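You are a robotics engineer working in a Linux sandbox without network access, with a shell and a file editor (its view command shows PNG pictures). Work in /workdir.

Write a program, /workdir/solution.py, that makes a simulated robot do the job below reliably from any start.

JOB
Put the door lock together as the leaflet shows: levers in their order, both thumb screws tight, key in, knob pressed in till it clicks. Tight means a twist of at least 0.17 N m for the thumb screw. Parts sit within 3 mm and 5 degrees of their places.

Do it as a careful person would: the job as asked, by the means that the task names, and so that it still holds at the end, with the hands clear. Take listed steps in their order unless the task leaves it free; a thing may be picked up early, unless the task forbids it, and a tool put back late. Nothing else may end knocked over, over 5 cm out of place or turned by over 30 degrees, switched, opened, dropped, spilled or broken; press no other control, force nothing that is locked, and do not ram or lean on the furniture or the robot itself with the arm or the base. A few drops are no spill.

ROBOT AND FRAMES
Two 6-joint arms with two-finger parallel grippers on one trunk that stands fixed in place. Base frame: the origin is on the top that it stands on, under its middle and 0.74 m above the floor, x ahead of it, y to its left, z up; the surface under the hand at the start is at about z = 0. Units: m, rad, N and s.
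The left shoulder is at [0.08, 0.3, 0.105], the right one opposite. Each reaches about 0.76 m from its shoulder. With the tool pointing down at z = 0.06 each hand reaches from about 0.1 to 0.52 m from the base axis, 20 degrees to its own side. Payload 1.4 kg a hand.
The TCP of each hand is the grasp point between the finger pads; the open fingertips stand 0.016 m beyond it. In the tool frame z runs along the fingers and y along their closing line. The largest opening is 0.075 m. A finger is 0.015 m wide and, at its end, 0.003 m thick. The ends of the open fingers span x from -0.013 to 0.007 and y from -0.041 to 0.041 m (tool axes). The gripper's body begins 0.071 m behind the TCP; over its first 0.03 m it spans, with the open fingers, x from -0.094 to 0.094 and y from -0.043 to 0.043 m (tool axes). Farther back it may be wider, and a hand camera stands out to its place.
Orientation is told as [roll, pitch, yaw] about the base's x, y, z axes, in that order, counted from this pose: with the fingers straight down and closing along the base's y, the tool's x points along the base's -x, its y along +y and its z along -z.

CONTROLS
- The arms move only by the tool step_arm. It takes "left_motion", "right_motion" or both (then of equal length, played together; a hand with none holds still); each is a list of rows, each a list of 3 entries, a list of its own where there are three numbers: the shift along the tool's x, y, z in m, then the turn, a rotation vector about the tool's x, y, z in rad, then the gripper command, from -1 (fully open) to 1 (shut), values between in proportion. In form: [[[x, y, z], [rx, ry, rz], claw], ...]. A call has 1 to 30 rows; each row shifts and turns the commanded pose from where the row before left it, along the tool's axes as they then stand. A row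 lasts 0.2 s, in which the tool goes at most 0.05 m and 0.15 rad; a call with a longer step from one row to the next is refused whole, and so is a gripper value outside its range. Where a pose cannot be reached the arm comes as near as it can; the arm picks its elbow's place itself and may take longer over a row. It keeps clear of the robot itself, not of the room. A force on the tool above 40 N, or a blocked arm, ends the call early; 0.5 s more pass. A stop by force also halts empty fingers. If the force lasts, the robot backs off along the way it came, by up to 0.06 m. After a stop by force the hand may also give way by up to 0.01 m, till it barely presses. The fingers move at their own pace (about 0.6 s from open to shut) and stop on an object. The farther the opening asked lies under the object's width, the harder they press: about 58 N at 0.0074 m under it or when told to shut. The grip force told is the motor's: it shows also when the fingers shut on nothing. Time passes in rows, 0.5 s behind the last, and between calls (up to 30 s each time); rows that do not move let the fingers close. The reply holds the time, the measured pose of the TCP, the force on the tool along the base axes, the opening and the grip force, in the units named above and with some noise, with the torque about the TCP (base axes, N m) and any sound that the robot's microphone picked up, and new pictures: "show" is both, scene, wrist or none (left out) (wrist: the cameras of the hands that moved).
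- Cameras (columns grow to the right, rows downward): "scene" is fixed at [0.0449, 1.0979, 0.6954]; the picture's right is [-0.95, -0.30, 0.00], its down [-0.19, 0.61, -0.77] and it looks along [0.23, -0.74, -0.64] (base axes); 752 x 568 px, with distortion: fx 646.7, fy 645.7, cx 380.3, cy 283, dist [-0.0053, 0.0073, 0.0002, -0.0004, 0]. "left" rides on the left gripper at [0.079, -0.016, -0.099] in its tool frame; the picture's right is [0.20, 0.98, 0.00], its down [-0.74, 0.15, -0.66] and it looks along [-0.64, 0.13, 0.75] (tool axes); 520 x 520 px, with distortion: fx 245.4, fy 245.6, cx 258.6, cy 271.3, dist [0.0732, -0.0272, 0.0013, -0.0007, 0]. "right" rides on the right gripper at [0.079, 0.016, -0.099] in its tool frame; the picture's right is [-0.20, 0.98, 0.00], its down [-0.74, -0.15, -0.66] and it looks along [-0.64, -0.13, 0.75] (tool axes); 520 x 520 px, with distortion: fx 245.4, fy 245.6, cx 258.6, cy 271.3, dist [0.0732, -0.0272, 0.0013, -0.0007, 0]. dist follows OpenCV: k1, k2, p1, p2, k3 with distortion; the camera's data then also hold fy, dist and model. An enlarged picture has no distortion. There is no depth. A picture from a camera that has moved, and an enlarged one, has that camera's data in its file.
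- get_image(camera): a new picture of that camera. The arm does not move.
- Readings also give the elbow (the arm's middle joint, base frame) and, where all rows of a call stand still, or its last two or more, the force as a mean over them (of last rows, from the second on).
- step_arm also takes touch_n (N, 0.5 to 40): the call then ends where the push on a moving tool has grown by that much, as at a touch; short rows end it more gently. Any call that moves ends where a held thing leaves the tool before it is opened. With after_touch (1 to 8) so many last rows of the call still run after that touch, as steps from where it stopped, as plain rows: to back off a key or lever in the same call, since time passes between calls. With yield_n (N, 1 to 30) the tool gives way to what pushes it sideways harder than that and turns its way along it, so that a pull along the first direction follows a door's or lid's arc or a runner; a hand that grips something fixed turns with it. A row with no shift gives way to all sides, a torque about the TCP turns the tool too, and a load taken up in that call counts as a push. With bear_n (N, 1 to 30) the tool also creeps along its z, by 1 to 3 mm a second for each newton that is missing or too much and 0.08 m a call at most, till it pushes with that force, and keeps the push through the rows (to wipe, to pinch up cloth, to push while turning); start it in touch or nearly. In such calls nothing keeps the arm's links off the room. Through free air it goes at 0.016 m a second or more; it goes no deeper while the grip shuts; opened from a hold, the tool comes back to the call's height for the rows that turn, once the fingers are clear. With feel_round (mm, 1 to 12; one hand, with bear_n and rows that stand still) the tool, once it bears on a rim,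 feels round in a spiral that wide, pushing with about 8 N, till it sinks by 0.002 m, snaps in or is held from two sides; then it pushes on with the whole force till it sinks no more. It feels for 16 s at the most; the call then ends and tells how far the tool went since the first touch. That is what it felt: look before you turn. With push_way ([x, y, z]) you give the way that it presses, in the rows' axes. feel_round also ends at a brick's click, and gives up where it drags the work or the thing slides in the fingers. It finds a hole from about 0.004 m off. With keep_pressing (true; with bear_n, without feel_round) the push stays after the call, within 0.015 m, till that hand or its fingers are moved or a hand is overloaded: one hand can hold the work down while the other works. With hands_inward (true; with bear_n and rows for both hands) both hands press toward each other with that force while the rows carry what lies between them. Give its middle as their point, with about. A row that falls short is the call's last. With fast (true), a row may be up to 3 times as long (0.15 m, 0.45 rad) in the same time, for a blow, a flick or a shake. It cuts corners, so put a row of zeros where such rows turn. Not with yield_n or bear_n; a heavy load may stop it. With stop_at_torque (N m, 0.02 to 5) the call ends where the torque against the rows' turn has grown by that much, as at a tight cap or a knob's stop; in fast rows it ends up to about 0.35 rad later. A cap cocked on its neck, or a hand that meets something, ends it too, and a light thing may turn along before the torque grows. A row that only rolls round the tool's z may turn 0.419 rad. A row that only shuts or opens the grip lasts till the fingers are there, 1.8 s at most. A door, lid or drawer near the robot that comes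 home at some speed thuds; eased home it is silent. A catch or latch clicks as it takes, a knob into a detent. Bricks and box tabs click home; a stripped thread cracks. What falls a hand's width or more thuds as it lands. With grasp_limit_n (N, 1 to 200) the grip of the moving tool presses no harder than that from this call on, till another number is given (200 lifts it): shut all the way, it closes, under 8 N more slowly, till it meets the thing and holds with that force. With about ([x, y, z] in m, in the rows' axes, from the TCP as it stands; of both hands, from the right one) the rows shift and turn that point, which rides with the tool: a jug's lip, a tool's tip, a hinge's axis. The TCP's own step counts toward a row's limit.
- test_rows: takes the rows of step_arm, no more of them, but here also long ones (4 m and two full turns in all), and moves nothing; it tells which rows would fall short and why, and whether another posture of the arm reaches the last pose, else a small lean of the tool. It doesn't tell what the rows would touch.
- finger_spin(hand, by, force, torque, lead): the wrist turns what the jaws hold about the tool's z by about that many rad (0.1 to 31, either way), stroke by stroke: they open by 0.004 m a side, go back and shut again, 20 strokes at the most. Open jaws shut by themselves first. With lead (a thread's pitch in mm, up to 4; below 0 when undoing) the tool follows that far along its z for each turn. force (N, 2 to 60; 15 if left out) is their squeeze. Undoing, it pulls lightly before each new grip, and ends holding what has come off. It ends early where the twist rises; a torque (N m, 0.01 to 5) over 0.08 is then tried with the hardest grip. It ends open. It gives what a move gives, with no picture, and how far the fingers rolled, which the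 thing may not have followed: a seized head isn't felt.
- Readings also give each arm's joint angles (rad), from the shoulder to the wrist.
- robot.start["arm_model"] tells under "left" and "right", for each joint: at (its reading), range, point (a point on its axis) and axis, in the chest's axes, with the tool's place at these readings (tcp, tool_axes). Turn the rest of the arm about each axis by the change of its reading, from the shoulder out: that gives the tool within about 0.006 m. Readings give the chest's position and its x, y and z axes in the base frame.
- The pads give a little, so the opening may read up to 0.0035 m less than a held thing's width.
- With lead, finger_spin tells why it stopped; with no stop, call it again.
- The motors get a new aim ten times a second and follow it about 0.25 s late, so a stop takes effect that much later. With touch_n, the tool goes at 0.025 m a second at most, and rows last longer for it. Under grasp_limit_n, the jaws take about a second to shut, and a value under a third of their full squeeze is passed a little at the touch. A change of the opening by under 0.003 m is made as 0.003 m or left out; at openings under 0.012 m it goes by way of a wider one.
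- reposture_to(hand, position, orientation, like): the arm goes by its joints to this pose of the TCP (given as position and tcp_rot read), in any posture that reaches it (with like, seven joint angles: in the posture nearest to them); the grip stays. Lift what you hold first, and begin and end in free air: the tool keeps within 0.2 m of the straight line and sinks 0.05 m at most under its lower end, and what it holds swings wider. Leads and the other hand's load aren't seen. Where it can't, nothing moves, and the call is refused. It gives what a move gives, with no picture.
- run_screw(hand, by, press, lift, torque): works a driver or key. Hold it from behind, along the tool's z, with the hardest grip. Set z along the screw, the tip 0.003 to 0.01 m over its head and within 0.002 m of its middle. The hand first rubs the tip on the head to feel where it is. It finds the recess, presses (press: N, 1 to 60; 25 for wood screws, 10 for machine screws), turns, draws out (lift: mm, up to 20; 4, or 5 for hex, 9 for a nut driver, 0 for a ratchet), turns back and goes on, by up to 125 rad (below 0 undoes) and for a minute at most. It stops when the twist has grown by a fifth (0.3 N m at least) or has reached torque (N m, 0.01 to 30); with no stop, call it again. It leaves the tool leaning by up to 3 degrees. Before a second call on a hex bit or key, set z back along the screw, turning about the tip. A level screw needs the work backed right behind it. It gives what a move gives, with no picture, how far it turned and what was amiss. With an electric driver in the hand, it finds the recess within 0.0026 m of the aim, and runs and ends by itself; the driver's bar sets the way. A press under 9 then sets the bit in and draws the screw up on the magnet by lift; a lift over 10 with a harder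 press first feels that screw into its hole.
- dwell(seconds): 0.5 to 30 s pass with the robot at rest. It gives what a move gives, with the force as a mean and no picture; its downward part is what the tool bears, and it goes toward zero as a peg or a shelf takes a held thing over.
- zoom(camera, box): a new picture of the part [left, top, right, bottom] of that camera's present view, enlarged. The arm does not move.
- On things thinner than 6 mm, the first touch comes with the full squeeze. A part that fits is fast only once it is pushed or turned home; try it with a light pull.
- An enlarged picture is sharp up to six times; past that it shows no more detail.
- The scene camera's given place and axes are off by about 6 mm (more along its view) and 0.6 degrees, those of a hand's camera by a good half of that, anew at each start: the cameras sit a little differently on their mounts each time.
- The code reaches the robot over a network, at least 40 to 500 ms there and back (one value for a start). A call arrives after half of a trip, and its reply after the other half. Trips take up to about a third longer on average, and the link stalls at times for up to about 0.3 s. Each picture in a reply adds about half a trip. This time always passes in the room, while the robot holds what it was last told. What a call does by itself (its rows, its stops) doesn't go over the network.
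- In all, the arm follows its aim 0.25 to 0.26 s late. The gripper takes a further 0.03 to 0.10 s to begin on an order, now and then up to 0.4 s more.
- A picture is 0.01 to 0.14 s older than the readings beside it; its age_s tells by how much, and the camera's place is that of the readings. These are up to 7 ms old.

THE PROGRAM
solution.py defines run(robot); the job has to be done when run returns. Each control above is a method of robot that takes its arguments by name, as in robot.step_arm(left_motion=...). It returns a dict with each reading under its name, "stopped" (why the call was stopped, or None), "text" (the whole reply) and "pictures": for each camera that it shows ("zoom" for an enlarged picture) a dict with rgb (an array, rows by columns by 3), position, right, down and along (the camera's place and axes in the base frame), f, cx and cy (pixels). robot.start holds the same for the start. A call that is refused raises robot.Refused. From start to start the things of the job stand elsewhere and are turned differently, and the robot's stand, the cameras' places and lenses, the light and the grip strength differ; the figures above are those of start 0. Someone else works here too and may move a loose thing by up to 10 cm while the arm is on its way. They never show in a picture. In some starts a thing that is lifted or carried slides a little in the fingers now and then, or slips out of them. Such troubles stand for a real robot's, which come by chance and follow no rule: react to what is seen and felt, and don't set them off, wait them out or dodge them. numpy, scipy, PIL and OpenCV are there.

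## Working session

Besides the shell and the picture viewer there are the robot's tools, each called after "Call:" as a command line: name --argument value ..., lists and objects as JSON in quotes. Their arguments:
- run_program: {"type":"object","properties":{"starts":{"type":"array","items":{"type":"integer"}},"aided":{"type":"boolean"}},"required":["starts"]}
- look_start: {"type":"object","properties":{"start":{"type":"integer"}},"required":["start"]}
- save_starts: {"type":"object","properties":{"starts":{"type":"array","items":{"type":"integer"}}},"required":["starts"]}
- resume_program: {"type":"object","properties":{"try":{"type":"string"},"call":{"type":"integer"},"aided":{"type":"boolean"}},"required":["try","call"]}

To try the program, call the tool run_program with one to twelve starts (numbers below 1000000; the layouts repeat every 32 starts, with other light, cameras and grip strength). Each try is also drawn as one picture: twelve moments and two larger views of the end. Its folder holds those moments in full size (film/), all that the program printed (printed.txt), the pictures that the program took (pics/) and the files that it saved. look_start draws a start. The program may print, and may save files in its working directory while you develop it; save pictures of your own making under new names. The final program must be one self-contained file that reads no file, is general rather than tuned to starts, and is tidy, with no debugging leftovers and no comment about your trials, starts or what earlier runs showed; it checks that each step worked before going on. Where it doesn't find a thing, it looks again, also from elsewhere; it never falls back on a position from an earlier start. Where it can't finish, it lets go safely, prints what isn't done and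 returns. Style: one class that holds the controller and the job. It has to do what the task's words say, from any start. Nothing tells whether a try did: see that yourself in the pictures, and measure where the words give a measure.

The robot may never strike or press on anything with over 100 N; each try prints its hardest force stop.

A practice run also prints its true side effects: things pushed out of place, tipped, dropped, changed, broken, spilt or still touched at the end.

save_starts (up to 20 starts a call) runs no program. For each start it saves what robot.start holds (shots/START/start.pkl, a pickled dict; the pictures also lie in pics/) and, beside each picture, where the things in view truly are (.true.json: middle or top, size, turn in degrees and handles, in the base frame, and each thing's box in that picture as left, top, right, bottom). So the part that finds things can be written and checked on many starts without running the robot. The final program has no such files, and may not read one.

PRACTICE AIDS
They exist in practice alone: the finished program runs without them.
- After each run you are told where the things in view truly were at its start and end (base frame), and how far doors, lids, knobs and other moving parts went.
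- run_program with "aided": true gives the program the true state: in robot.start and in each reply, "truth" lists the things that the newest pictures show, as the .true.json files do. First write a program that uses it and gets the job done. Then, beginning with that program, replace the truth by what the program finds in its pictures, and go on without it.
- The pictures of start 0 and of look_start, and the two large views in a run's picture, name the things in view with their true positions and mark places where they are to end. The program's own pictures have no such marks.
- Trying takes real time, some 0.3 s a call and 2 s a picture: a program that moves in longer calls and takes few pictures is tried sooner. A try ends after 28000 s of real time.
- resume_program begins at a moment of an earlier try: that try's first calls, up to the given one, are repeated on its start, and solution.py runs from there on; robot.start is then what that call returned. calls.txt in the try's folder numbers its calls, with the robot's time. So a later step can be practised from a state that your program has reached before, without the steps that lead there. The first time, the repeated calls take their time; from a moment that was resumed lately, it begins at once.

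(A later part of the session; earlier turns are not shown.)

```bash
cd /workdir && cat src/p3_vision.py src/p4_ctrl.py
```

```text
# ---------------------------------------------------------------- pictures

def pose_of(picture):
    return pose(picture['position'], squared_up(np.c_[picture['right'], picture['down'], picture['along']]))


def make_view(picture):
    """A picture without distortion, its camera's pose and the strength and direction of its edges."""
    rgb, f, centre = picture['rgb'], picture['f'], np.array([picture['cx'], picture['cy']])
    if 'dist' in picture:
        lens, plain = (np.array([[f, 0, centre[0]], [0, fy, centre[1]], [0, 0, 1]]) for fy in (picture['fy'], f))
        rgb = cv2.undistort(rgb, lens, np.array(picture['dist'], float), None, plain)
    tensor = edge_tensor(rgb)
    noise = max(float(np.sqrt(np.median(tensor[..., 0] + tensor[..., 2]))), 0.002)
    return NS(rgb=rgb, f=f, centre=centre, pose=pose_of(picture), tool=None, tensor=tensor / noise ** 2, noise=noise, blur=1.2,
              mask=np.pad(np.ones(np.array(rgb.shape[:2]) - 6, np.uint8), 3), maps={})


def edge_tensor(rgb):
    level = cv2.GaussianBlur(rgb.astype(np.float32), (0, 0), 0.7)
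    local = cv2.GaussianBlur(level, (0, 0), 4) + 40
    gx, gy = (cv2.Scharr(level, -1, *d, scale=1 / 32) / local for d in ((1, 0), (0, 1)))
    return np.dstack([(gx * gx).mean(2), (gx * gy).mean(2), (gy * gy).mean(2)])


def altered(view, **changes):
    return NS(**{**vars(view), 'maps': {}, **changes})


def blanked(view, mask, points, radius):
    """A view that shows only what a mask leaves, and nothing within so many pixels of some points."""
    mask = mask & view.mask
    for x, y in project(view, points)[0].clip(-99, 9999):
        cv2.circle(mask, (int(x), int(y)), int(radius), 0, -1)
    return altered(view, mask=mask, tensor=view.tensor * mask[..., None])


def px_per_mm(view, point):
    return view.f * MM / max(project(view, point)[1], 0.05)


def disc(width):
    return cv2.getStructuringElement(cv2.MORPH_ELLIPSE, (int(width) | 1,) * 2)


def sharp(view):
    """Which pixels lie on a sharp edge."""
    return (view.tensor[..., 0] + view.tensor[..., 2] > max(0.03 / view.noise, 4.5) ** 2).astype(np.uint8)


def coiled(view, point):
    """A view that shows only the patches full of fine edges, as a coil spring makes them."""
    scale, size = px_per_mm(view, point), np.sqrt(view.tensor[..., 0] + view.tensor[..., 2])
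    size = cv2.morphologyEx(cv2.morphologyEx(size, cv2.MORPH_CLOSE, disc(2.6 * scale)), cv2.MORPH_OPEN, disc(5 * scale))
    patches = size > np.maximum(0.35 * cv2.dilate(size, disc(6 * scale)), max(0.04 / view.noise, 6))
    shown = cv2.GaussianBlur(100 + 100 * patches.astype(np.float32), (0, 0), 0.6 * scale)
    return altered(view, tensor=edge_tensor(np.dstack([shown] * 3)) / 0.003 ** 2, noise=0.003, blur=max(0.35 * scale, 1.2))


def project(view, points):
    p = carry(inv(view.pose), points)
    return view.centre + view.f * p[..., :2] / np.maximum(p[..., 2:], 1e-3), p[..., 2]


def sight(view, pixels):
    """The directions in which the camera sees these pixels."""
    p = (np.asarray(pixels, float) - view.centre) / view.f
    return unit(np.concatenate([p, np.ones_like(p[..., :1])], -1) @ view.pose[:3, :3].T)


def ground(view, pixels, height=0.0):
    """Where the rays through these pixels meet a level."""
    rays, eye = sight(view, pixels), view.pose[:3, 3]
    return eye + rays * (height - eye[2]) / np.minimum(rays[..., 2:], -0.1)


def in_picture(view, pixels):
    x, y = np.clip(np.round(pixels), 0, np.array(view.mask.shape[::-1]) - 1).astype(int).T
    return view.mask[y, x] > 0


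def edge_strength(tensor, nx, ny):
    """How surely an edge with this normal lies here, from 0 to 1, and its plain contrast."""
    across = tensor[..., 0] * nx * nx + 2 * tensor[..., 1] * nx * ny + tensor[..., 2] * ny * ny
    clear = np.sqrt(np.maximum(across - 3 * (tensor[..., 0] + tensor[..., 2] - across) - 4, 0))
    return clear / (clear + 4), np.sqrt(np.maximum(across, 0))


def edge_peaks(view, points, normals, reach):
    """For each model point, the picture's edges along its normal: px per m there, their offsets (px) and weights."""
    pixels, depth = project(view, points)
    flat = normals @ view.pose[:3, :2]
    gain, flat, steps = view.f / depth / norm(flat), unit(flat), np.arange(-reach, reach + 1.0)
    at = (pixels[:, None] + steps[:, None] * flat[:, None]).astype(np.float32)
    sure, size = edge_strength(cv2.remap(view.tensor, at, None, cv2.INTER_LINEAR), flat[:, :1], flat[:, 1:])
    a, b, c = size[:, :-2], size[:, 1:-1], size[:, 2:]
    peak = (b >= a) & (b > c)
    return gain, steps[1:-1] + np.where(peak, 0.5 * (a - c) / np.minimum(a - 2 * b + c, -1e-9), 0), sure[:, 1:-1] * peak


def refine(view, shape, place, prior, others=(), widths=(4, 2, 1, 0.7), expected=None, most=None):
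    """Fit a shape's pose to the view's edges. `prior` is the information matrix of the expected pose."""
    expected = place if expected is None else expected
    pivot = carry(expected, shape.middle)
    for width in widths:
        points, normals = outline(shape, place, view.pose[:3, 3], others, most)
        keep = in_picture(view, project(view, points)[0])
        if keep.sum() < 12:
            return NS(pose=place, score=0.0, count=0, share=0.0, info=prior, points=points)
        points, normals = points[keep], normals[keep]
        gain, offsets, weights = edge_peaks(view, points, normals, int(3 * width) + 4)
        rows = np.c_[normals, np.cross(points - pivot, normals)] * gain[:, None]
        step, pull = np.zeros(6), twist_to(place, expected, pivot)
        for _ in range(8):
            miss = offsets - (rows @ step)[:, None]
            like = weights * np.exp(-0.5 * (miss / width) ** 2)
            trust = like / (like.sum(1, keepdims=True) + 0.15) / (2 * width) ** 2
            info = (rows.T * trust.sum(1)) @ rows + prior
            step += np.linalg.solve(info, rows.T @ (trust * miss).sum(1) + prior @ (pull - step))
        place = nudged(place, step, pivot)
    score = (weights * np.exp(-0.5 * (miss / view.blur) ** 2)).max(1)
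    return NS(pose=place, score=float(score.mean()), count=len(score), share=keep.mean(), info=info, points=points)


def edge_maps(view, shrink):
    """Blurred maps of the edges in each of 12 directions, at a coarser scale."""
    if shrink not in view.maps:
        maps = []
        for a in np.arange(12, dtype=np.float32) * np.float32(np.pi / 12):
            sure = edge_strength(view.tensor, np.cos(a), np.sin(a))[0]
            sure = cv2.dilate(cv2.blur(sure, (3, 3)), np.ones((shrink | 1,) * 2))[::shrink, ::shrink]
            maps.append(cv2.GaussianBlur(sure, (0, 0), 0.7))
        view.maps[shrink] = np.array(maps) - 0.5 * np.mean(maps, 0)
    return view.maps[shrink]


def slide(view, shape, places, reach, others=(), shrink=3, level=False):
    """Shift each pose across the picture (or along the table) to where its edges fit; gives (score, pose), best first."""
    eye, out = view.pose[:3, 3], []
    r = int(np.ceil(reach * view.f / max(project(view, carry(places[0], shape.middle))[1], 0.05) / shrink))
    padded = np.pad(edge_maps(view, shrink), ((0, 0), (2 * r, 2 * r), (2 * r, 2 * r)))
    windows = np.lib.stride_tricks.sliding_window_view(padded, (2 * r + 1, 2 * r + 1), (1, 2))
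    for place in places:
        points, normals = outline(shape, place, eye, others, 500)
        cells = np.round(project(view, points)[0] / shrink).astype(int) + r
        keep = ((cells >= 0) & (cells < windows.shape[2:0:-1])).all(1)
        flat = normals[keep] @ view.pose[:3, :2]
        bins = np.round(np.arctan2(flat[:, 1], flat[:, 0]) / np.pi * 12).astype(int) % 12
        total = windows[bins, cells[keep, 1], cells[keep, 0]].sum(0) / (len(points) + 10)
        middle = carry(place, shape.middle)
        best = np.array(np.unravel_index(total.argmax(), total.shape)[::-1])
        pixel = project(view, middle)[0] + (best - r) * shrink
        if level:
            moved = pose(ground(view, pixel, middle[2]) - middle) @ place
        else:
            moved = nudged(place, np.r_[0, 0, 0, np.cross(unit(middle - eye), sight(view, pixel))], eye)
        out.append((float(total.max()), moved))
    return sorted(out, key=lambda each: -each[0])


def hue_at(view, shape, place, others):
    """The hue (degrees) of a shape's visible skin, or None where glare or greyness hides it."""
    points = carry(place, shape.skin)
    pixels = project(view, points[in_sight(points, view.pose[:3, 3], [(shape, place), *others])])[0]
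    x, y = np.round(pixels[in_picture(view, pixels)]).astype(int).T
    colours = view.rgb[y, x]
    plain = (colours.max(1) < 248) & (np.ptp(colours, axis=1) > 0.2 * colours.max(1) + 5)
    if plain.sum() < max(10, 0.2 * len(plain)):
        return None
    return 2.0 * np.median(cv2.cvtColor(colours[None, plain], cv2.COLOR_RGB2HSV)[0, :, 0])


def lying_about(shape, rests, fold, spot):
    """Poses in which a shape may lie on a spot."""
    out = []
    for rest in rests:
        points = shape.skin @ rest.T
        place = pose(spot - np.r_[(rest @ shape.middle)[:2], points[:, 2].min()], rest)
        span = 2 * np.pi / (fold if abs(rest[2, 2]) > 0.99 else 1)
        count = max(1, int(np.ceil(span * max(norm(np.ptp(points, axis=0)[:2]), 0.045) / 0.011)))
        out.append(nudged(place, np.outer(np.arange(count) * span / count, np.eye(6)[5]), spot))
    return out


# ---------------------------------------------------------------- the robot at work

JOINTS = [0, 1, 3, 4, 5, 6]
MID = np.array([0, 0.4, 1.5, 1.2, 1.57, 0])
SHOULDER, WRIST = np.array([(0, 1, 0, 0, 0, 0), (0, 0, 0, 1, 1, 1)])
DRAG = np.array([5, 14, 14, 10, 12, 12]) * 1e-3  # how far a moving joint trails its command
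SHAKE = np.array([7, 18, 18, -13, 15, 14]) * 1e-3  # a change of command that just frees a resting joint
STIFFNESS = np.array([80, 80, 80, 10, 10, 10])  # N m a radian
WIDE = 0.075
TIGHT = 0.22  # the twist (N m) from which a screw counts as tight, with room for the reading's noise
FIELD = np.array([(0.07, -0.1), (0.65, 0.82)])  # the part of the table that is searched
REACH = 0.59  # how far from its shoulder the left arm can pick a thing up
BALLS = np.array([(0, 45, 5, 19), (0, -45, 5, 19), (-74, 42, -85, 56), (-74, -42, -85, 56), (-22, 42, -75, 56), (-22, -42, -75, 56),
                  (77, -16, -99, 30), (-44, 0, -170, 40)]) * MM  # about the room that the robot keeps between its hand and itself
# Likely size of the arm's flaws. Per joint: offset, gain, give under weight, play; then the stand's and camera's pose.
FLAWS = np.array([[40, 30, 30, 40, 30, 50], [3, 8, 8, 10, 4, 3], [1, 20, 20, 150, 150, 10], [3, 1, 1, 1, 1.5, 1.5],
                  [30, 30, 10, 15, 25, 50], [3.5, 3.5, 3.5, 5, 5, 5]]) * 1e-3


class Stuck(Exception):
    """The job cannot go on."""


class Locksmith:
    def __init__(self, robot):
        self.robot, self.chance = robot, np.random.default_rng(0)
        start = robot.start
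        model = start['arm_model']['left']
        chest = pose(start['chest position'], np.array(start['chest axes']).T)
        self.rest, self.limits = np.array(model['at'])[JOINTS], np.array(model['range'])[JOINTS]
        self.axes = unit(np.array(model['axis'])[JOINTS]) @ chest[:3, :3].T
        self.points = carry(chest, np.array(model['point'])[JOINTS])
        self.flange = chest @ pose(model['tcp'], squared_up(np.array(model['tool_axes']).T))
        self.screws = np.zeros((6, 4, 4))
        self.screws[:, :3, :3] = np.cross(np.eye(3), self.axes[:, None])
        self.screws[:, :3, 3] = np.cross(self.points, self.axes)
        self.stand, self.local, self.flaws, self.sightings = pose((0, 0, TABLE)), np.eye(4), np.zeros((6, 6)), []
        self.way, self.bias, self.opening, self.held = np.zeros(6), np.zeros(6), WIDE, None
        self.clicked = self.astray = False
        self.read(start)
        self.command = self.home = self.q
        self.mount = inv(self.chain(self.q)[0]) @ pose_of(start['pictures']['left'])
        self.mount_seen, self.scene, self.foot = (np.zeros(6), np.zeros((6, 6))), None, None
        self.fingers = [finger_shape(side) for side in (1, -1)]
        self.body = block(-95, 10, -45, 45, -101, -68)
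        self.case = build(case_solids(), pitch=1.8)
        self.parts, self.things, self.merits, self.fixed, self.seated = lock_parts(), {}, {}, [], []
        self.bounds, self.floor = [], 0.09  # the hand keeps high up till it is known what lies on the table

    # ------------------------------------------------------------ the arm's model

    def chain(self, q):
        """The tool's pose and the joints' axes and points, as the arm itself reckons them."""
        link, axes, points = np.eye(4), [], []
        for i, screw in enumerate(self.screws):
            angle = (q[..., i] - self.rest[i])[..., None, None]
            link = link @ (np.eye(4) + np.sin(angle) * screw + (1 - np.cos(angle)) * (screw @ screw))
            axes.append(link[..., :3, :3] @ self.axes[i])
            points.append(carry(link, self.points[i]))
        return link @ self.flange, np.stack(axes, -2), np.stack(points, -2)

    def arm(self, q, way=0, flaws=None):
        """The same as they truly lie in the lock's frame, by the flaws known so far."""
        offset, gain, give, play, stand, _ = np.moveaxis(self.flaws if flaws is None else flaws, -2, 0)
        tool, axes, points = self.chain(q)
        lever = np.sum(np.cross(points - carry(tool, (-0.04, 0, -0.09))[..., None, :], Z) * axes, -1)
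        tool, axes, points = self.chain(q + offset + gain * (q - MID) + give * lever + play * way)
        stand = self.local @ self.stand @ pose(stand[..., :3], turn(stand[..., 3:]))
        return stand @ tool, axes @ np.swapaxes(stand[..., :3, :3], -1, -2), carry(stand, points)

    def tool(self):
        return self.arm(self.q, self.way)[0]

    def lens(self, flaws=None):
        """The camera's true pose on the hand."""
        mount = (self.flaws if flaws is None else flaws)[..., 5, :]
        return nudged(self.mount, mount, self.mount[:3, 3])

    @staticmethod
    def jacobian(axes, points, at):
        return np.swapaxes(np.concatenate([np.cross(axes, at[..., None, :] - points), axes], -1), -1, -2)

    def solve(self, goals, seed=None, model=None, firm=1.0, margin=0.03):
        """Joint angles for tool poses and whether they reach them; with `firm` < 1 the tool's lean may give way."""
        model = model or self.arm
        if seed is None:
            _, axes, points = model(MID)
            out = carry(goals, (-0.044, 0, -0.165)) - points[0]
            heading = np.arctan2(np.sum(out * axes[1], -1), out @ np.cross(axes[1], Z))
            side = (turn(heading[..., None] * Z) @ axes[1])[..., None, :] @ goals[..., :3, :3]
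            seed = MID + heading[..., None] * np.eye(6)[0] * np.sign(axes[0, 2])
            seed[..., 5] = np.arctan2(side[..., 0, 0], side[..., 0, 1]) * -np.sign(axes[5, 2])
        low, high = self.limits[:, 0] + margin, self.limits[:, 1] - margin
        q, weight = np.clip(seed + np.zeros(goals.shape[:-2] + (6,)), low, high), np.repeat([1, 0.2 * firm], 3)
        for _ in range(16):
            tool, axes, points = model(q)
            miss = np.concatenate([(goals - tool)[..., :3, 3], turn_of(goals @ inv(tool))], -1) * weight
            if np.abs(miss).max() < 1e-6:
                break
            rates = self.jacobian(axes, points, tool[..., :3, 3]) * weight[:, None]
            for _ in range(2):
                back = np.swapaxes(rates, -1, -2)
                step = np.linalg.solve(back @ rates + 1e-5 * np.eye(6), back @ miss[..., None])[..., 0]
                rates = rates * ~((q <= low) & (step < 0) | (q >= high) & (step > 0))[..., None, :]
            q = np.clip(q + step / np.maximum(np.abs(step).max(-1, keepdims=True) / 0.4, 1), low, high)
        return q, norm(miss) < 0.3 * MM

    def calibrate(self):
        """Fit the arm's flaws to all sightings of the lock and of the fingers."""
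        q, way, seen, pivot, weight = (np.array(v) for v in zip(*self.sightings[:12], *self.sightings[12:][-60:]))
        for _ in range(3):
            trials = self.flaws + np.vstack([np.zeros(36), 1e-5 * np.eye(36)]).reshape(37, 1, 6, 6)
            miss = twist_to(self.arm(q, way, trials)[0] @ self.lens(trials), seen, pivot)
            miss = (weight @ miss[..., None])[..., 0]
            miss = (miss / np.sqrt(1 + np.sum(miss[0] ** 2, -1, keepdims=True) / 30)).reshape(37, -1)
            rates, prior = (miss[0] - miss[1:]) / 1e-5, np.diag(FLAWS.ravel() ** -2.0)
            pull = -prior @ self.flaws.ravel()
            prior[30:, 30:] += self.mount_seen[1]
            pull[30:] += self.mount_seen[1] @ (self.mount_seen[0] - self.flaws[5])
            self.flaws = self.flaws + np.linalg.solve(rates @ rates.T + prior, rates @ miss[0] + pull).reshape(6, 6)

    # ------------------------------------------------------------ moving

    def read(self, reply):
        self.reply, self.q = reply, np.array(reply['left_joint angles'])[JOINTS]
        self.gap = reply['left_finger_gap']
        self.clicked |= any(sound in reply.get('text', '').partition('heard')[2] for sound in ('click', 'snap'))

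    def rows(self, line):
        """The steps of the tool between joint angles."""
        tools = self.chain(np.array(line))[0]
        steps = inv(tools[:-1]) @ tools[1:]
        return [[step[:3, 3].tolist(), spin.tolist(), 1 - 2 * self.opening / WIDE] for step, spin in zip(steps, turn_of(steps))]

    def play(self, commands, **limits):
        """Send joint commands, one a row. Tells whether all were carried out."""
        line = [self.command]
        for command in np.clip(commands, self.limits[:, 0] + 0.002, self.limits[:, 1] - 0.002):
            line += list(np.linspace(line[-1], command, int(self.stride(line[-1], command) / 0.045) + 2)[1:])
        for first in range(0, len(line) - 1, 30):
            self.read(self.robot.step_arm(left_motion=self.rows(line[first:first + 31]), **limits))
            self.command = line[first:first + 31][-1]
            if self.reply['stopped'] or 'out of reach' in self.reply['text']:
                self.command, self.astray = self.q + self.bias, True
                return False
        return True

    def stride(self, a, b):
        """The length of a step between joint angles: the tool's shift, or its turn at 0.32 m a radian."""
        step = inv(self.chain(a)[0]) @ self.chain(b)[0]
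        return np.maximum(norm(step[..., :3, 3]), 0.32 * norm(turn_of(step)))

    def resync(self):
        """After the robot has changed its own command, give it a known one. This needs free air."""
        command = np.clip(self.q + self.bias, self.limits[:, 0] + 0.01, self.limits[:, 1] - 0.01)
        tool = self.chain(command)[0]
        try:
            self.read(self.robot.reposture_to(hand='left', position=tool[:3, 3].tolist(), like=np.insert(command, 2, 0).tolist(),
                                              orientation=Rotation.from_matrix(tool[:3, :3] * (-1, 1, -1)).as_euler('xyz').tolist()))
            self.command, self.astray = command, False
        except self.robot.Refused:
            pass

    def glide(self, path, pace, free=True, **limits):
        """Follow joint angles at so many m a row, leading each joint by its drag. In free air, learn its sag."""
        path = np.vstack([self.q, path])
        rows = np.r_[0, np.cumsum(self.stride(path[:-1], path[1:]) / pace + 1e-9)]
        times = np.linspace(0, rows[-1], int(np.ceil(rows[-1])) + 1)
        line = np.stack([np.interp(times, rows, column) for column in path.T], 1)
        lead = np.tanh(np.diff(line, axis=0) / 0.002)
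        lead = np.vstack([lead[:1], (lead[1:] + lead[:-1]) / 2, lead[-1:]])
        done = self.play(line + self.bias + DRAG * lead, **limits)
        self.way = np.where(np.abs(lead[-1]) > 0.5, np.sign(lead[-1]), self.way)
        if done and free:
            self.learn(path[-1], 0.35 * (np.abs(lead[-1]) > 0.9))
        return done

    def learn(self, aim, gain):
        """Take up a share of each joint's miss, and most of what friction cannot account for."""
        miss = aim - self.q
        self.bias = self.bias + gain * miss + np.sign(miss) * np.maximum(np.abs(miss) - np.where(gain, 0.007, 1.5 * DRAG), 0) * (1 - gain)

    def shake(self, aim, joints=1, free=True, size=2.3, press=0.0):
        """Bring joints to rest at their aims by a dying quiver, which takes the friction out. Else the shoulder only presses."""
        sizes = np.linspace(size, 1, 8) * (-1) ** np.arange(8)
        still = np.where(SHOULDER, self.q + self.bias + press, self.command)
        self.play(np.where(joints, aim + self.bias, still) + np.outer(np.r_[sizes, 0], SHAKE * joints))
        self.way = self.way * (1 - joints)
        if free:
            self.learn(np.where(joints, aim, self.q), (0.4 + 0.3 * WRIST) * joints)

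    def dip(self, angle, free=False):
        """Turn the shoulder alone, which raises or lowers the hand along a true arc. Tells whether nothing held it back."""
        way = np.sign(angle - self.q[1])
        lead = self.bias[1] + way * DRAG[1]
        end = self.q[1] + lead
        while (angle - self.q[1]) * way > 0.003:
            ahead = (end - lead - self.q[1]) * way
            if ahead > 0.02 or self.reply['stopped']:
                return False
            end += way * np.clip((angle - self.q[1]) * way, 0.006, 0.1 if free else max(0.026 - ahead, 0.006))
            command = np.where(SHOULDER, end, self.command)
            self.play(np.linspace(self.command, command, int(norm(command - self.command) / 0.012) + 2)[1:])
        return True

    def line_to(self, goal, count=6):
        """Joint angles along the straight way of the tool to a pose."""
        here = self.tool()
        way = twist_to(here, goal, here[:3, 3])
        return self.solve(nudged(here, np.outer(np.arange(1, count + 1) / count, way), here[:3, 3]), self.q, margin=0.01)[0]

    def set_fingers(self, opening, **limits):
        self.opening = float(np.clip(opening, 0, WIDE))
        self.play([self.command] * 3, **limits)

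    # ------------------------------------------------------------ keeping clear

    def known(self, *skip):
        """All things (shape, pose) that are known to lie on the table."""
        return self.fixed + [thing for name, thing in self.things.items() if name not in skip]

    def room(self, points, skip=(), most=0.03, floor=TABLE):
        """How far points lie from the table and the known things, up to a limit."""
        flat = points.reshape(-1, 3)
        out, low, high = np.minimum(flat[:, 2] - floor, most), flat.min(0), flat.max(0)
        for shape, place in self.known(*skip) + self.bounds:
            middle = carry(place, shape.middle)
            if norm(np.maximum(np.maximum(low - middle, middle - high), 0)) < shape.size / 2 + most:
                out = np.minimum(out, distance(shape, carry(inv(place), flat), most))
        return out.reshape(points.shape[:-1])

    def clearance(self, q, opening, skip=(), most=0.012, load=None):
        """The least room round the hand, the wrist and a load (points in the tool's frame) at joint angles."""
        tool, axes, points = self.arm(q)
        hand = hand_points(round(opening, 3))
        wrist = np.stack([points[..., 3, :], points[..., 4, :] + 0.03 * axes[..., 4, :], points[..., 5, :]], -2)
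        fine, out = hand[:, 3] < 6 * MM, self.room(wrist, skip, 0.045 + most, self.floor).min(-1) - 0.045
        for some in (hand[fine], hand[~fine]):
            out = np.minimum(out, (self.room(carry(tool, some[:, :3]), skip, most + some[:, 3].max(), self.floor) - some[:, 3]).min(-1))
        if load is not None:
            out = np.minimum(out, self.room(carry(tool, load), skip, most).min(-1))
        return np.minimum(out, most)

    def elbow_room(self, q):
        """About how far the hand keeps from the shoulder, the upper arm and the robot's pole."""
        tool, _, points = self.chain(q)
        balls, foot, out = carry(tool, BALLS[:, :3]), self.points[0] * (1, 1, 0), np.inf
        for a, b, radius in ((foot, foot + 0.08 * Z, 0.06), (points[..., 1:2, :], points[..., 2:3, :], 0.03), (0 * X, 0.4 * Z - 0.2 * X, 0.05)):
            share = np.clip(np.sum((balls - a) * (b - a), -1) / norm(b - a) ** 2, 0, 1)[..., None]
            out = np.minimum(out, (norm(balls - a - share * (b - a)) - BALLS[:, 3]).min(-1) - radius)
        return out

    def allowed(self, path):
        """Whether the robot would follow these joint angles; it is asked only where the hand comes near its body."""
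        if self.elbow_room(path).min() > 0.025:
            return True
        line = np.vstack([self.command, path[::-1][::1 + len(path) // 30][::-1] + self.bias])
        return 'fall short' not in self.robot.test_rows(left_motion=self.rows(line))['text']

    def ways_to(self, goal):
        """Paths to joint angles, from the straight one to ever higher and wider ones."""
        ends = np.array([self.q, goal])
        tools, _, points = self.arm(ends)
        out = (tools[:, :3, 3] - points[:, 0]) * (1, 1, 0)
        easier = unit(out) * (np.clip(norm(out), 0.27, np.maximum(norm(out) - 0.06, 0.3)) - norm(out))[:, None]
        for height in (-1, 0.05, 0.07, 0.09, 0.115, 0.14, 0.17, 0.21):
            for drawn in (0 * easier, easier)[:1 + (height > 0.06)]:
                rise = np.maximum(height - tools[:, 2, 3], 0)[:, None] * Z
                via = self.solve(pose([0.5 * rise + drawn * (norm(out) < 0.27)[:, None] / 4, rise + drawn]) @ tools, ends, firm=0.2)[0]
                marks = np.array([ends[0], via[0, 0], via[1, 0], via[1, 1], via[0, 1], ends[1]])
                counts = (self.stride(marks[:-1], marks[1:]) / 0.012).astype(int) + 2
                yield np.vstack([marks[:1]] + [np.linspace(a, b, n)[1:] for a, b, n in zip(marks, marks[1:], counts)])

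    def travel(self, goal):
        """Go to joint angles by the lowest way that keeps clear of everything, also of things that may have been moved."""
        if self.astray:
            self.resync()
        self.local, best = np.eye(4), None
        load = carry(self.held.grip, thinned(self.held.shape.skin, 5 * MM)) if self.held else None
        for path in self.ways_to(goal):
            room = self.clearance(path, max(self.gap, self.opening), most=0.025, load=load)
            gone = np.r_[0, np.cumsum(self.stride(path[:-1], path[1:]))]
            left, lowest = gone[-1] - gone, carry(self.arm(path)[0], TIP * Z[None] if load is None else load)[..., 2].min(1)
            spare = min((room - np.minimum(np.minimum(room[0] + 0.15 * gone, room[-1] + 0.15 * left) - MM, 0.014)).min(),
                        (lowest - np.minimum(np.minimum(lowest[0] + 0.3 * gone, lowest[-1] + 0.3 * left) - 0.01, 0.04)).min())
            if (best is None or spare > best[0]) and spare > -0.03 and self.allowed(path[1:]):
                best = spare, path, np.minimum(0.004 + 1.3 * room, 0.012 + 0.6 * np.minimum(gone, left))
                if spare >= 0:
                    break
        return best is not None and self.glide(best[1][1:], np.clip(best[2][1:], 0.005, 0.028 if self.held else 0.038))
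```

```bash
cd /workdir && cat src/p5_see.py
```

```text
    # ------------------------------------------------------------ looking

    def look(self, point, radius):
        """An enlarged picture of the hand camera round a point."""
        seen = carry(inv(self.tool() @ self.lens()), point)
        lens = self.robot.start['pictures']['left']
        size, slope = np.array(lens['rgb'].shape[1::-1]), seen[:2] / max(seen[2], 0.02)
        bend = 1 + min(slope @ slope, 1.5) * lens['dist'][0]
        half = np.clip(lens['f'] * radius / max(seen[2], 0.02), size.min() / 12, size.min() / 2)
        centre = np.clip((lens['cx'], lens['cy']) + lens['f'] * slope * bend, half, size - half)
        box = np.round(np.r_[centre - half, centre + half]).astype(int).tolist()
        view = make_view(self.robot.zoom(camera='left', box=box)['pictures']['zoom'])
        self.q = view.q = self.solve(view.pose @ inv(self.mount), self.q, self.chain, margin=-0.1)[0]
        view.pose = self.tool() @ self.lens()
        return view

    def overlook(self, point):
        """An enlarged picture of the scene camera round a point on the lock, its pose corrected by the lock; or None."""
        whole, first = make_view(self.robot.start['pictures']['scene']), self.scene is None
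        whole.pose = self.stand @ whole.pose if first else self.scene
        half = np.array(whole.rgb.shape[1::-1]) / (8 if first else 12)
        box = np.round(np.tile(project(whole, point)[0], 2) + np.r_[-half, half]).astype(int).tolist()
        view = make_view(self.robot.zoom(camera='scene', box=box)['pictures']['zoom'])
        view.pose, view.tool = whole.pose @ inv(pose_of(self.robot.start['pictures']['scene'])) @ view.pose, self.tool()
        marks = joined(self.fixed + self.lock()[1:] if first else self.lock(), self.case.middle, 0.2)
        fit = self.track(view, marks, np.eye(4), *((12, 2) if first else (1, 0.2)), self.apart_from(view, marks))
        if fit.score < 0.35:
            return None
        self.scene, view.pose = inv(fit.pose) @ whole.pose, inv(fit.pose) @ view.pose
        return self.overlook(point) if first else view

    def hand_in(self, view):
        """The fingers and the gripper's body as things (shape, pose) in a view."""
        tool = view.pose @ inv(self.lens()) if view.tool is None else view.tool
        return [(finger, tool @ pose(side * self.gap / 2 * Y)) for finger, side in zip(self.fingers, (1, -1))] + [(self.body, tool)]

    def in_the_way(self, view, *skip):
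        """What may hide a part in a view. The board and what is flat on it are left out."""
        hand, things = self.hand_in(view), [thing for thing in self.known(*skip) if thing[0].high[2] > 8 * MM or thing[0].core is not None]
        if self.held and self.held.name not in skip:
            things.append((self.held.shape, hand[-1][1] @ self.held.grip))
        return hand + things

    def apart_from(self, view, marks):
        return [thing for thing in self.in_the_way(view) if not any(thing is mark for mark in marks.members)]

    def lock(self):
        """The case and, once it is on, the cover."""
        return self.fixed[:1] + [self.things[name] for name in self.seated if name == 'cover']

    def track(self, view, shape, expected, shift, angle, others):
        """The best fit of a shape near an expected pose, with doubts in mm and degrees."""
        middle, prior = carry(expected, shape.middle), spread(shift, angle)
        ray = unit(middle - view.pose[:3, 3])
        steps = (0, -1, 1, -2, 2)[:1 + 2 * min(int(np.max(angle) * DEG * shape.size / 0.004), 2)]
        depths = (0, -1, 1)[:1 + 2 * (np.max(shift) > 3)]
        guesses = [nudged(expected, np.r_[ray * d * np.max(shift) * MM, ray * a * np.max(angle) * DEG], middle)
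                   for a in steps for d in depths]
        starts = [expected] + [place for _, place in slide(view, shape, guesses, 2.5 * np.max(shift) * MM, others)[:3]]
        fits = [refine(view, shape, place, prior, others, (5, 3, 1.5), expected, 600) for place in starts]
        return refine(view, shape, max(fits, key=lambda fit: fit.score).pose, prior, others, (1.5, 1, 0.7), expected)

    def see_fingers(self):
        """Learn from the open fingers how the camera truly sits on the hand."""
        view = self.look(self.tool()[:3, 3], 0.06)
        view.pose = self.mount
        both = joined([(finger, pose(side * self.gap / 2 * Y)) for finger, side in zip(self.fingers, (1, -1))], 0 * Z, 0.1)
        starts = pose(3 * MM * np.vstack([0 * X, np.eye(3), -np.eye(3)]))
        fit = max((refine(view, both, start, spread(4, 0.3), (), (6, 4, 2, 1, 0.7), np.eye(4)) for start in starts),
                  key=lambda fit: fit.score)
        if fit.score > 0.45:
            doubt = np.linalg.inv(spread(0.4, 0.3))
            shift = np.eye(6)
            shift[:3, 3:] = np.cross(np.eye(3), self.mount[:3, 3]).T
            self.flaws[5] = twist_to(self.mount, inv(fit.pose) @ self.mount, self.mount[:3, 3])
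            self.mount_seen = self.flaws[5].copy(), np.linalg.inv(shift @ doubt @ shift.T)
        return fit.score > 0.45

    def anchor(self, view, shift=2.5, angle=1):
        """Correct the view's pose and the arm's model by the case and the board, where enough of them is in sight."""
        pivot = ground(view, np.array(view.rgb.shape[1::-1]) / 2)
        marks = joined(self.fixed + self.lock()[1:], pivot, 0.2)
        others = self.apart_from(view, marks)
        fit = self.track(view, marks, np.eye(4), shift, angle, others)
        if fit.score < 0.4 or fit.count < 300:
            return False
        fit = refine(view, marks, fit.pose, spread(20, 5), others, (1, 0.7))
        seen = inv(fit.pose) @ view.pose
        rates = self.jacobian(*self.arm(view.q)[1:], pivot)
        doubt = 6 * np.linalg.inv(fit.info) + 0.0008 ** 2 * rates @ rates.T + np.linalg.inv(spread(0.15, 0.04))
        self.sightings.append((view.q, self.way, seen, pivot, np.linalg.inv(np.linalg.cholesky(doubt))))
        self.local = np.eye(4)
        self.calibrate()
        view.pose = self.tool() @ self.lens()
        fit = refine(view, marks, view.pose @ inv(seen), spread(0.7, 0.2), self.apart_from(view, marks), (1, 0.7), np.eye(4))
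        self.local = inv(fit.pose)
        view.pose = self.local @ view.pose
        return True

    def vantages(self, point, reach, slopes, skip=(), aim=(27, 0)):
        """Joint angles, clear of everything, from which the camera sees a point so far up and aside; their slopes."""
        ways = [(h, s, r) for s in slopes for h in range(0, 360, 30 if s else 360) for r in range(0, 360, 30)]
        frames = Rotation.from_euler('ZXZ', np.array(ways) + (0, 180, 0), degrees=True).as_matrix()
        cameras = pose(point - reach * frames[:, :, 2], frames @ turn(-np.array([*aim, 0]) * DEG))
        q, reached = self.solve(cameras @ inv(self.lens()), margin=0.08)
        things = [thing for thing in self.known(*skip) + self.bounds if thing[0].high[2] > 0]
        reached &= [ok and in_sight(point[None] + 8 * MM * Z, eye, things)[0] for ok, eye in zip(reached, cameras[:, :3, 3])]
        reached &= self.elbow_room(q) > 0.025
        if reached.any():
            reached[reached] = self.clearance(q[reached], max(self.gap, self.opening), most=0.02) > 0.015
        return q[reached], np.array(ways)[reached, 1]

    def view_of(self, point, reach, radius, slope=28, unlike=(), skip=()):
        """Move to where the camera sees a point at about this slope, from another side than before, and look."""
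        best = np.inf, None
        for stretch, aim, extra in ((1, (27, 0), 0), (0.8, (27, 0), 0.7), (1.25, (27, 0), 0.7), (1, (20, 28), 1.5), (1, (20, -28), 1.5),
                                    (0.62, (27, 0), 2.5), (1.5, (27, 0), 2.5), (1.3, (15, 30), 2.5), (1.3, (15, -30), 2.5)):
            q, slopes = self.vantages(point, reach * stretch, (0, 15, 28, 40, 52), skip, aim) if best[0] > extra + 1.5 else ((), ())
            if len(q):
                cost = 0.6 * norm((q - self.q) * (1, 1, 1, 1, 1, 0.4)) + ((slopes - slope) / 18) ** 2 + extra
                ways = unit((self.arm(q)[0] @ self.lens())[:, :3, 3] - point)
                for before in unlike:
                    cost += 4 * np.exp(-(norm(ways - unit(before.pose[:3, 3] - point)) / 0.5) ** 2)
                best = min(best, (cost.min(), q[cost.argmin()]), key=lambda each: each[0])
        return self.look(point, radius) if best[1] is not None and self.travel(best[1]) else None

    # ------------------------------------------------------------ finding the lock and its parts

    def case_in(self, view):
        """The pose of the case in a view, tried from the darkest places on; or None."""
        rows, columns = np.mgrid[40:view.rgb.shape[0]:55, 40:view.rgb.shape[1]:55].reshape(2, -1)
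        hand, spots = self.hand_in(view), ground(view, np.c_[columns, rows], 0.015)
        dark = cv2.blur(view.rgb.max(2), (41, 41))[rows, columns] + 255.0 * ~in_sight(spots, view.pose[:3, 3], hand)
        for _ in range(6):
            spot = spots[dark.argmin()]
            dark[norm(spots - spot) < 0.07] += 255
            guesses = lying_about(self.case, [np.eye(3)], 1, spot * (1, 1, 0))[0][::2]
            fits = [refine(view, self.case, place, spread(20, 4), hand, (8, 6, 4, 3, 2, 1), most=800)
                    for _, place in slide(view, self.case, guesses, 0.07, hand, shrink=6, level=True)[:5]]
            fit = max(fits, key=lambda each: each.score)
            if fit.score > 0.47 and fit.share > 0.8 and fit.count > 150:
                return fit.pose
        return None

    def find_lock(self):
        """Find the case, take it for the frame of reference and learn the arm's flaws from several sights of it."""
        for out, heading, reach in ((0.3, -10, 0.3), (0.3, -10, 0.36), (0.3, -40, 0.3), (0.3, 20, 0.3), (0.4, -10, 0.3), (0.3, 50, 0.3)):
            view = self.view_of(self.points[0] * (1, 1, 0) + out * turn(Z * heading * DEG)[:, 0], reach, 0.2, 0)
            place = view and self.case_in(view)
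            if place is not None:
                break
        else:
            raise Stuck('the lock case was not found')
        level = pose(place[:3, 3] * (1, 1, 0), turn(Z * np.arctan2(place[1, 0], place[0, 0])))
        self.stand = inv(level) @ self.stand
        self.fixed = [(shape, np.eye(4)) for shape in [self.case] + board_shapes()]
        self.foot = self.stand @ pose(self.points[0] * (1, 1, 0))
        self.bounds = [(block(-42, 42, -42, 42, 0, 140), self.foot), (block(-38, 38, -102, 102, 0, 22), self.foot),
                       (block(-490, 55, -10, 200, -5, 300), LEAFLET)]  # the shoulder, its plate and wherever the leaflet may stand
        fingers, view.pose = self.see_fingers(), inv(place) @ view.pose
        self.anchor(view)
        for reach, slopes in ((0.25, (0, 20)), (0.38, (50,)), (0.36, (35, 50)), (0.25, (20, 35)), (0.42, (50,)), (0.3, (20, 35, 50))):
            q = self.vantages(self.case.middle, reach, slopes)[0]
            if len(q):
                apart = [norm((q - before) * (2, 1, 1, 1, 1, 0.5)) for before in [self.q] + [each[0] for each in self.sightings]]
                self.travel(q[np.min(apart, 0).argmax()])
                fingers = fingers or self.see_fingers()
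                self.anchor(self.look(self.case.middle, 0.13), 8, 2.5)
        if len(self.sightings) < 3:
            raise Stuck('the lock case could not be seen well')

    def leaflet_in(self, view):
        """The pose of the leaflet's corner in a view, or None. Of like fits the outermost counts, not a printed line."""
        sheet, others = block(-420, 0, 0, 0.3, 0, 297), self.hand_in(view) + self.fixed
        starts = [slide(view, sheet, [pose(x * X) @ LEAFLET], 0.012, others, level=True)[0][1] for x in np.arange(-0.06, 0.06, 0.012)]
        fits = [refine(view, sheet, start, spread((9, 9, 0.5), (1, 0.3, 1.5)), others) for start in starts]
        return max((fit.pose for fit in fits if fit.score > max(0.62, 0.85 * max(each.score for each in fits)) and fit.info[0, 0] > 4e6),
                   key=lambda place: place[0, 3], default=None)

    def find_leaflet(self):
        """Narrow down the room that is left to the leaflet."""
        views = []
        for _ in range(3):
            view = self.view_of(LEAFLET[:3, 3] * (1, 1, 0) - 0.03 * Y, 0.32, 0.2, 10, views)
            if view:
                views.append(view)
                self.anchor(view, 4, 1)
                place = self.leaflet_in(view)
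                if place is not None:
                    self.bounds[-1] = block(-440, 10, -5, 200, -5, 300), place
                    return

    def remainder(self, view, *skip):
        """A view with all blanked out that the hand and the known things account for."""
        eye, size = view.pose[:3, 3], view.rgb.shape[:2]
        scale = px_per_mm(view, ground(view, np.array(size[::-1]) / 2))
        grid = ground(view, np.mgrid[1:size[0]:4, 1:size[1]:4][::-1].reshape(2, -1).T, 0.002)
        solid = [thing for thing in self.in_the_way(view, *skip) if not any(thing is mark for mark in self.fixed)]
        free = in_sight(grid, eye, solid + self.bounds) & (unit(eye - grid)[:, 2] > 0.4) & (norm(grid - self.foot[:3, 3]) < REACH)
        free &= (np.abs(carry(inv(self.stand), grid)[:, :2] - FIELD.mean(0)) < np.ptp(FIELD, axis=0) / 2).all(1)
        mask = cv2.resize(free.reshape(len(range(1, size[0], 4)), -1).astype(np.uint8), size[::-1])
        edges = outline(joined(self.fixed, 0 * Z, 1), np.eye(4), eye, solid)[0]
        return altered(blanked(view, cv2.erode(mask, disc(3 * scale + 5)), edges, 1.6 * scale + 2), scale=scale)

    @staticmethod
    def cluster_at(view, spot):
        """The points of the cluster of sharp edges at a spot in a remainder, or None. Mere lines do not count."""
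        strong, blobs = sharp(view), []
        labels = ndimage.label(cv2.dilate(strong, disc(7 * view.scale)))[0] * strong
        for label in np.flatnonzero(np.bincount(labels.ravel())[1:] > 50 * view.scale) + 1:
            tensors = view.tensor[labels == label]
            xx, xy, yy = (tensors / (tensors[:, :1] + tensors[:, 2:])).mean(0)
            points = ground(view, np.argwhere(labels == label)[:, ::-1], spot[2])
            if np.hypot(xx - yy, 2 * xy) < 0.9 and norm(points - spot).min() < 0.035:
                blobs.append(points[norm(points - spot) < 0.16])
        return min(blobs, key=lambda points: (norm(points - spot).min() + 0.012) / len(points) ** 0.5, default=None)

    def judge(self, view, name, place, prior, widths):
        """Fit a part to a view (widths in mm); its merit tells how well the edges of both account for each other."""
        shape = self.parts[name].shape
        scale = px_per_mm(view, carry(place, shape.middle))
        fit = refine(view, shape, place, prior, view.others, np.maximum(scale * np.array(widths), 0.7))
        fit.merit = fit.bulk = 0.0
        if fit.count and len(view.sharp):
            near = cKDTree(project(view, carry(fit.pose, shape.skin[::1 + len(shape.skin) // 400]))[0]).query(view.sharp)[0] < 7 * scale
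            met = cKDTree(project(view, fit.points)[0]).query(view.sharp)[0] < scale + 2
            shown = min(fit.share, fit.count * 0.8 * MM / shape.size)
            fit.merit, fit.bulk = fit.score * (shown * (met & near).sum() / (near.sum() + 3)) ** 0.5, met.sum() / scale
        return fit

    def triangulate(self, views, name, place):
        """Fit a part to each of some views in turn, each fit being what the next one expects."""
        part, fits = self.parts[name], []
        prior, shape = spread((8, 8, 5), 9, part.sway), part.shape
        for view, widths in zip([*views, views[0]], [(2.5, 1.3, 0.6)] + [(3, 1.6, 0.8, 0.4, 0.25)] * (len(views) - 1) + [(1.3, 0.6, 0.25)]):
            fits.append(self.judge(view, name, place, prior, widths))
            place, prior = fits[-1].pose, loosened(fits[-1].info, spread(0.7, 0.3, part.sway))
        room = self.room(carry(place, shape.skin) + 3 * MM * Z, self.missing() + [name])
        afloat, sunk, merits = max(room.min() - 5.5 * MM, 0), np.mean(room <= 0), np.array([fit.merit for fit in fits[1:]])
        merit = (merits.mean() + merits.min()) / 2 * np.exp(-afloat / 0.012) * (1 - sunk)
        hues = [hue_at(view, shape, place, view.others) for view in views] if part.hue and merit > 0.2 else []
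        merit *= max((0.7 + 0.3 * np.exp(-((hue - part.hue) / 14) ** 2) for hue in hues if hue is not None), default=1)
        return NS(name=name, pose=place, merit=merit, worth=merit * sum(fit.bulk for fit in fits[1:]) ** 0.2, fits=fits[1:])

    def identify(self, views, spot):
        """Fits of the loose parts to what some views show round a spot, the best first."""
        screws = sorted((name for name in self.parts if 'screw' in name), key=lambda name: self.merits.get(name, 0))
        names = [name for name in self.parts if self.merits.get(name, 0) < 1 and name != screws[1]]
        plain, found = [self.remainder(view, *self.missing()) for view in views], []
        shown = {name: [coiled(view, spot) for view in plain] if name == 'spring' else plain for name in names}
        for view in {id(view): view for each in shown.values() for view in each}.values():
            view.others, view.sharp = self.in_the_way(view, *self.missing()), np.argwhere(sharp(view))[::5, ::-1]
        for k, view in enumerate(plain):
            points = self.cluster_at(view, spot)
            if points is None:
                continue
            middle, span = (points.min(0) + points.max(0)) / 2, norm(np.ptp(points, axis=0))
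            spots = [np.r_[middle[:2], level] for level in self.levels(middle)]
            for name in names:
                part, turns = self.parts[name], shown[name][k:] + shown[name][:k]
                reach, shrink = min(abs(span - 0.9 * part.shape.size) / 2 + 0.014, 0.07), int(np.clip(2.6 * view.scale, 3, 8))
                starts = [place for at in spots if span > 0.4 * part.shape.size for guesses in lying_about(part.shape, part.rests, part.fold, at)
                          for _, place in slide(turns[0], part.shape, guesses, reach, turns[0].others, shrink, level=True)[:2]]
                starts += [home for home in part.homes if norm(home[:2, 3] - spot[:2]) < 0.07]
                prior = spread((10, 10, 4), 9, part.sway)
                found += [(self.judge(turns[0], name, start, prior, (3.5, 2, 1, 0.5)), name, turns) for start in starts]
        found.sort(key=lambda each: -each[0].merit * each[0].bulk ** 0.2)
        fits = sorted((self.triangulate(turns, name, fit.pose) for fit, name, turns in found[:14]), key=lambda fit: -fit.worth)
        return self.polish(fits, shown) if fits else fits

    def polish(self, fits, shown):
        """Try the best fits turned about and jostled, as long as they leave room for doubt."""
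        for trial, about in enumerate([2 * Z, Z, -Z, 2 * X, 2 * Y] + [0 * Z] * 24):
            if not 0.08 < fits[0].merit < 0.5 + 0.1 * (trial < 11):
                break
            best = fits[min(trial % 3 // 2 * (trial > 4), len(fits) - 1)]
            part, turns = self.parts[best.name], shown[best.name][::(-1) ** trial]
            jolts = self.chance.normal(size=(6, 6)) * np.minimum((0, 0, 0.004, 0.2, 0.2, 0.003 / part.shape.size), part.sway)
            place = nudged(best.pose, np.r_[0 * Z, best.pose[:3, :3] @ about * np.pi / 2], carry(best.pose, part.shape.middle))
            guesses = nudged(place, jolts * (not about.any()), carry(place, part.shape.middle))
            start = slide(turns[0], part.shape, guesses, 0.01, turns[0].others, 4, level=True)[0][1]
            fits = sorted(fits + [self.triangulate(turns, best.name, start)], key=lambda fit: -fit.worth)
        return fits

    def levels(self, spot):
        """The heights of the surfaces round a spot."""
        heights, around = np.arange(46, -13, -1) * MM, spot * (1, 1, 0) + 0.008 * np.array([X, Y, -X, -Y])
        tops = heights[(self.room(around[:, None] + np.outer(heights - MM / 2, Z), self.missing()) <= 0).argmax(1)]
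        return np.unique(np.r_[tops, min(tops.min(), 0)])

    def busy_spots(self, views):
        """Points on the table, and how densely edges of more than one direction that nothing accounts for lie round each."""
        spots = carry(self.stand, np.mgrid[FIELD[0, 0]:FIELD[1, 0]:0.005, FIELD[0, 1]:FIELD[1, 1]:0.005, 0.02:0.021].reshape(3, -1).T)
        total, count = np.zeros(len(spots)), 0.5
        for view in views:
            rest, pixels = self.remainder(view), project(view, spots)[0]
            edges = rest.tensor * (sharp(rest) / (rest.tensor[..., 0] + rest.tensor[..., 2] + 1))[..., None].astype(np.float32)
            xx, xy, yy = cv2.GaussianBlur(edges, (0, 0), 9 * rest.scale).transpose(2, 0, 1) * rest.scale
            seen = in_picture(rest, pixels)
            x, y = np.round(pixels[seen]).astype(int).T
            total[seen] += (xx + yy - np.hypot(xx - yy, 2 * xy))[y, x]
            count = count + seen
        return spots, total / count

    def missing(self):
        """The parts whose place is not surely known."""
        return [name for name, part in self.parts.items() if self.merits.get(name, 0) < part.sure]

    def examine(self, spot):
        """Look at a spot from two sides and note the parts that lie there."""
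        views, radius = [], 0.125
        for _ in range(2):
            view = self.view_of(spot, 0.24, 0.15, unlike=views)
            if view is None:
                continue
            self.anchor(view)
            if not views:
                points = self.cluster_at(self.remainder(view, *self.missing()), spot)
                if points is None:
                    continue
                spot, radius = (points.min(0) + points.max(0)) / 2, np.clip(norm(np.ptp(points, axis=0)) / 2 + 0.035, 0.06, 0.125)
            views.append(self.look(spot, radius))
        while views and self.missing():
            fits = self.identify(views, spot)
            if not fits or not self.believe(fits[0]):
                return
            if distance(self.parts[fits[0].name].shape, carry(inv(fits[0].pose), spot[None]), 0.02)[0] < 0.02:
                return

    def believe(self, fit):
        """Note a fit if it is better than what is known of that part and of that place. Tells whether it was."""
        part = self.parts[fit.name]
        middle = carry(fit.pose, part.shape.middle)
        rivals = [name for name, (shape, place) in self.things.items() if name == fit.name or norm(carry(place, shape.middle) - middle) < 0.008]
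        if fit.merit <= max([part.clear] + [self.merits[name] for name in rivals]):
            return False
        for name in rivals:
            self.forget(name)
        self.note(fit.name, fit.pose, fit.merit)
        return True

    def search(self, centres, tries):
        """Look down on these places, then closely at the busiest spots, till no part is missing or so many were in vain."""
        views = []
        for centre in centres:
            view = self.view_of(np.array([*centre[:2], 0]), 0.32, 0.2, 0)
            if view:
                self.anchor(view, 4, 1)
                views.append(view)
        spots, heat = self.busy_spots(views)
        for home in [home for name in self.missing() for home in self.parts[name].homes[:1]]:
            heat[norm((spots - home[:3, 3])[:, :2]).argmin()] += 0.15
        while self.missing() and tries and heat.max() > 0.01:
            spot, before = spots[heat.argmax()], dict(self.merits)
            self.examine(spot)
            tries -= self.merits == before
            heat[norm(spots - spot) < 0.03] = 0
            for shape, place in (self.things[name] for name in self.merits if self.merits[name] != before.get(name)):
                heat *= distance(shape, carry(inv(place), spots), 0.04) ** 3 / 0.04 ** 3
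        return not self.missing()

    def find_parts(self, near=None):
        """Find the parts that are missing: near a place if one is given, then all over the table."""
        around = [] if near is None else [near + 0.1 * turn(Z * a * DEG)[:, 0] for a in (45, 135, 225, 315)]
        if not (around and (self.search([near], 2) or self.search(around, 4))):
            for xs, ys in (((0.22, 0.01, -0.2, -0.41), (-0.14, 0.1)), ((-0.45, -0.3, -0.1, 0.12, 0.3), (0.2, -0.02, -0.2))):
                self.search([(x, y) for i, x in enumerate(xs) for y in ys[::(-1) ** i]], 9)
                if len(self.things) == len(self.parts):
                    break
        self.merits, self.floor = {name: max(merit, self.parts[name].sure) for name, merit in self.merits.items()}, TABLE

    def note(self, name, place, merit=1.0):
        self.things[name], self.merits[name] = (self.parts[name].shape, place), merit

    def forget(self, name):
        self.things.pop(name, None)
        self.merits.pop(name, None)
```

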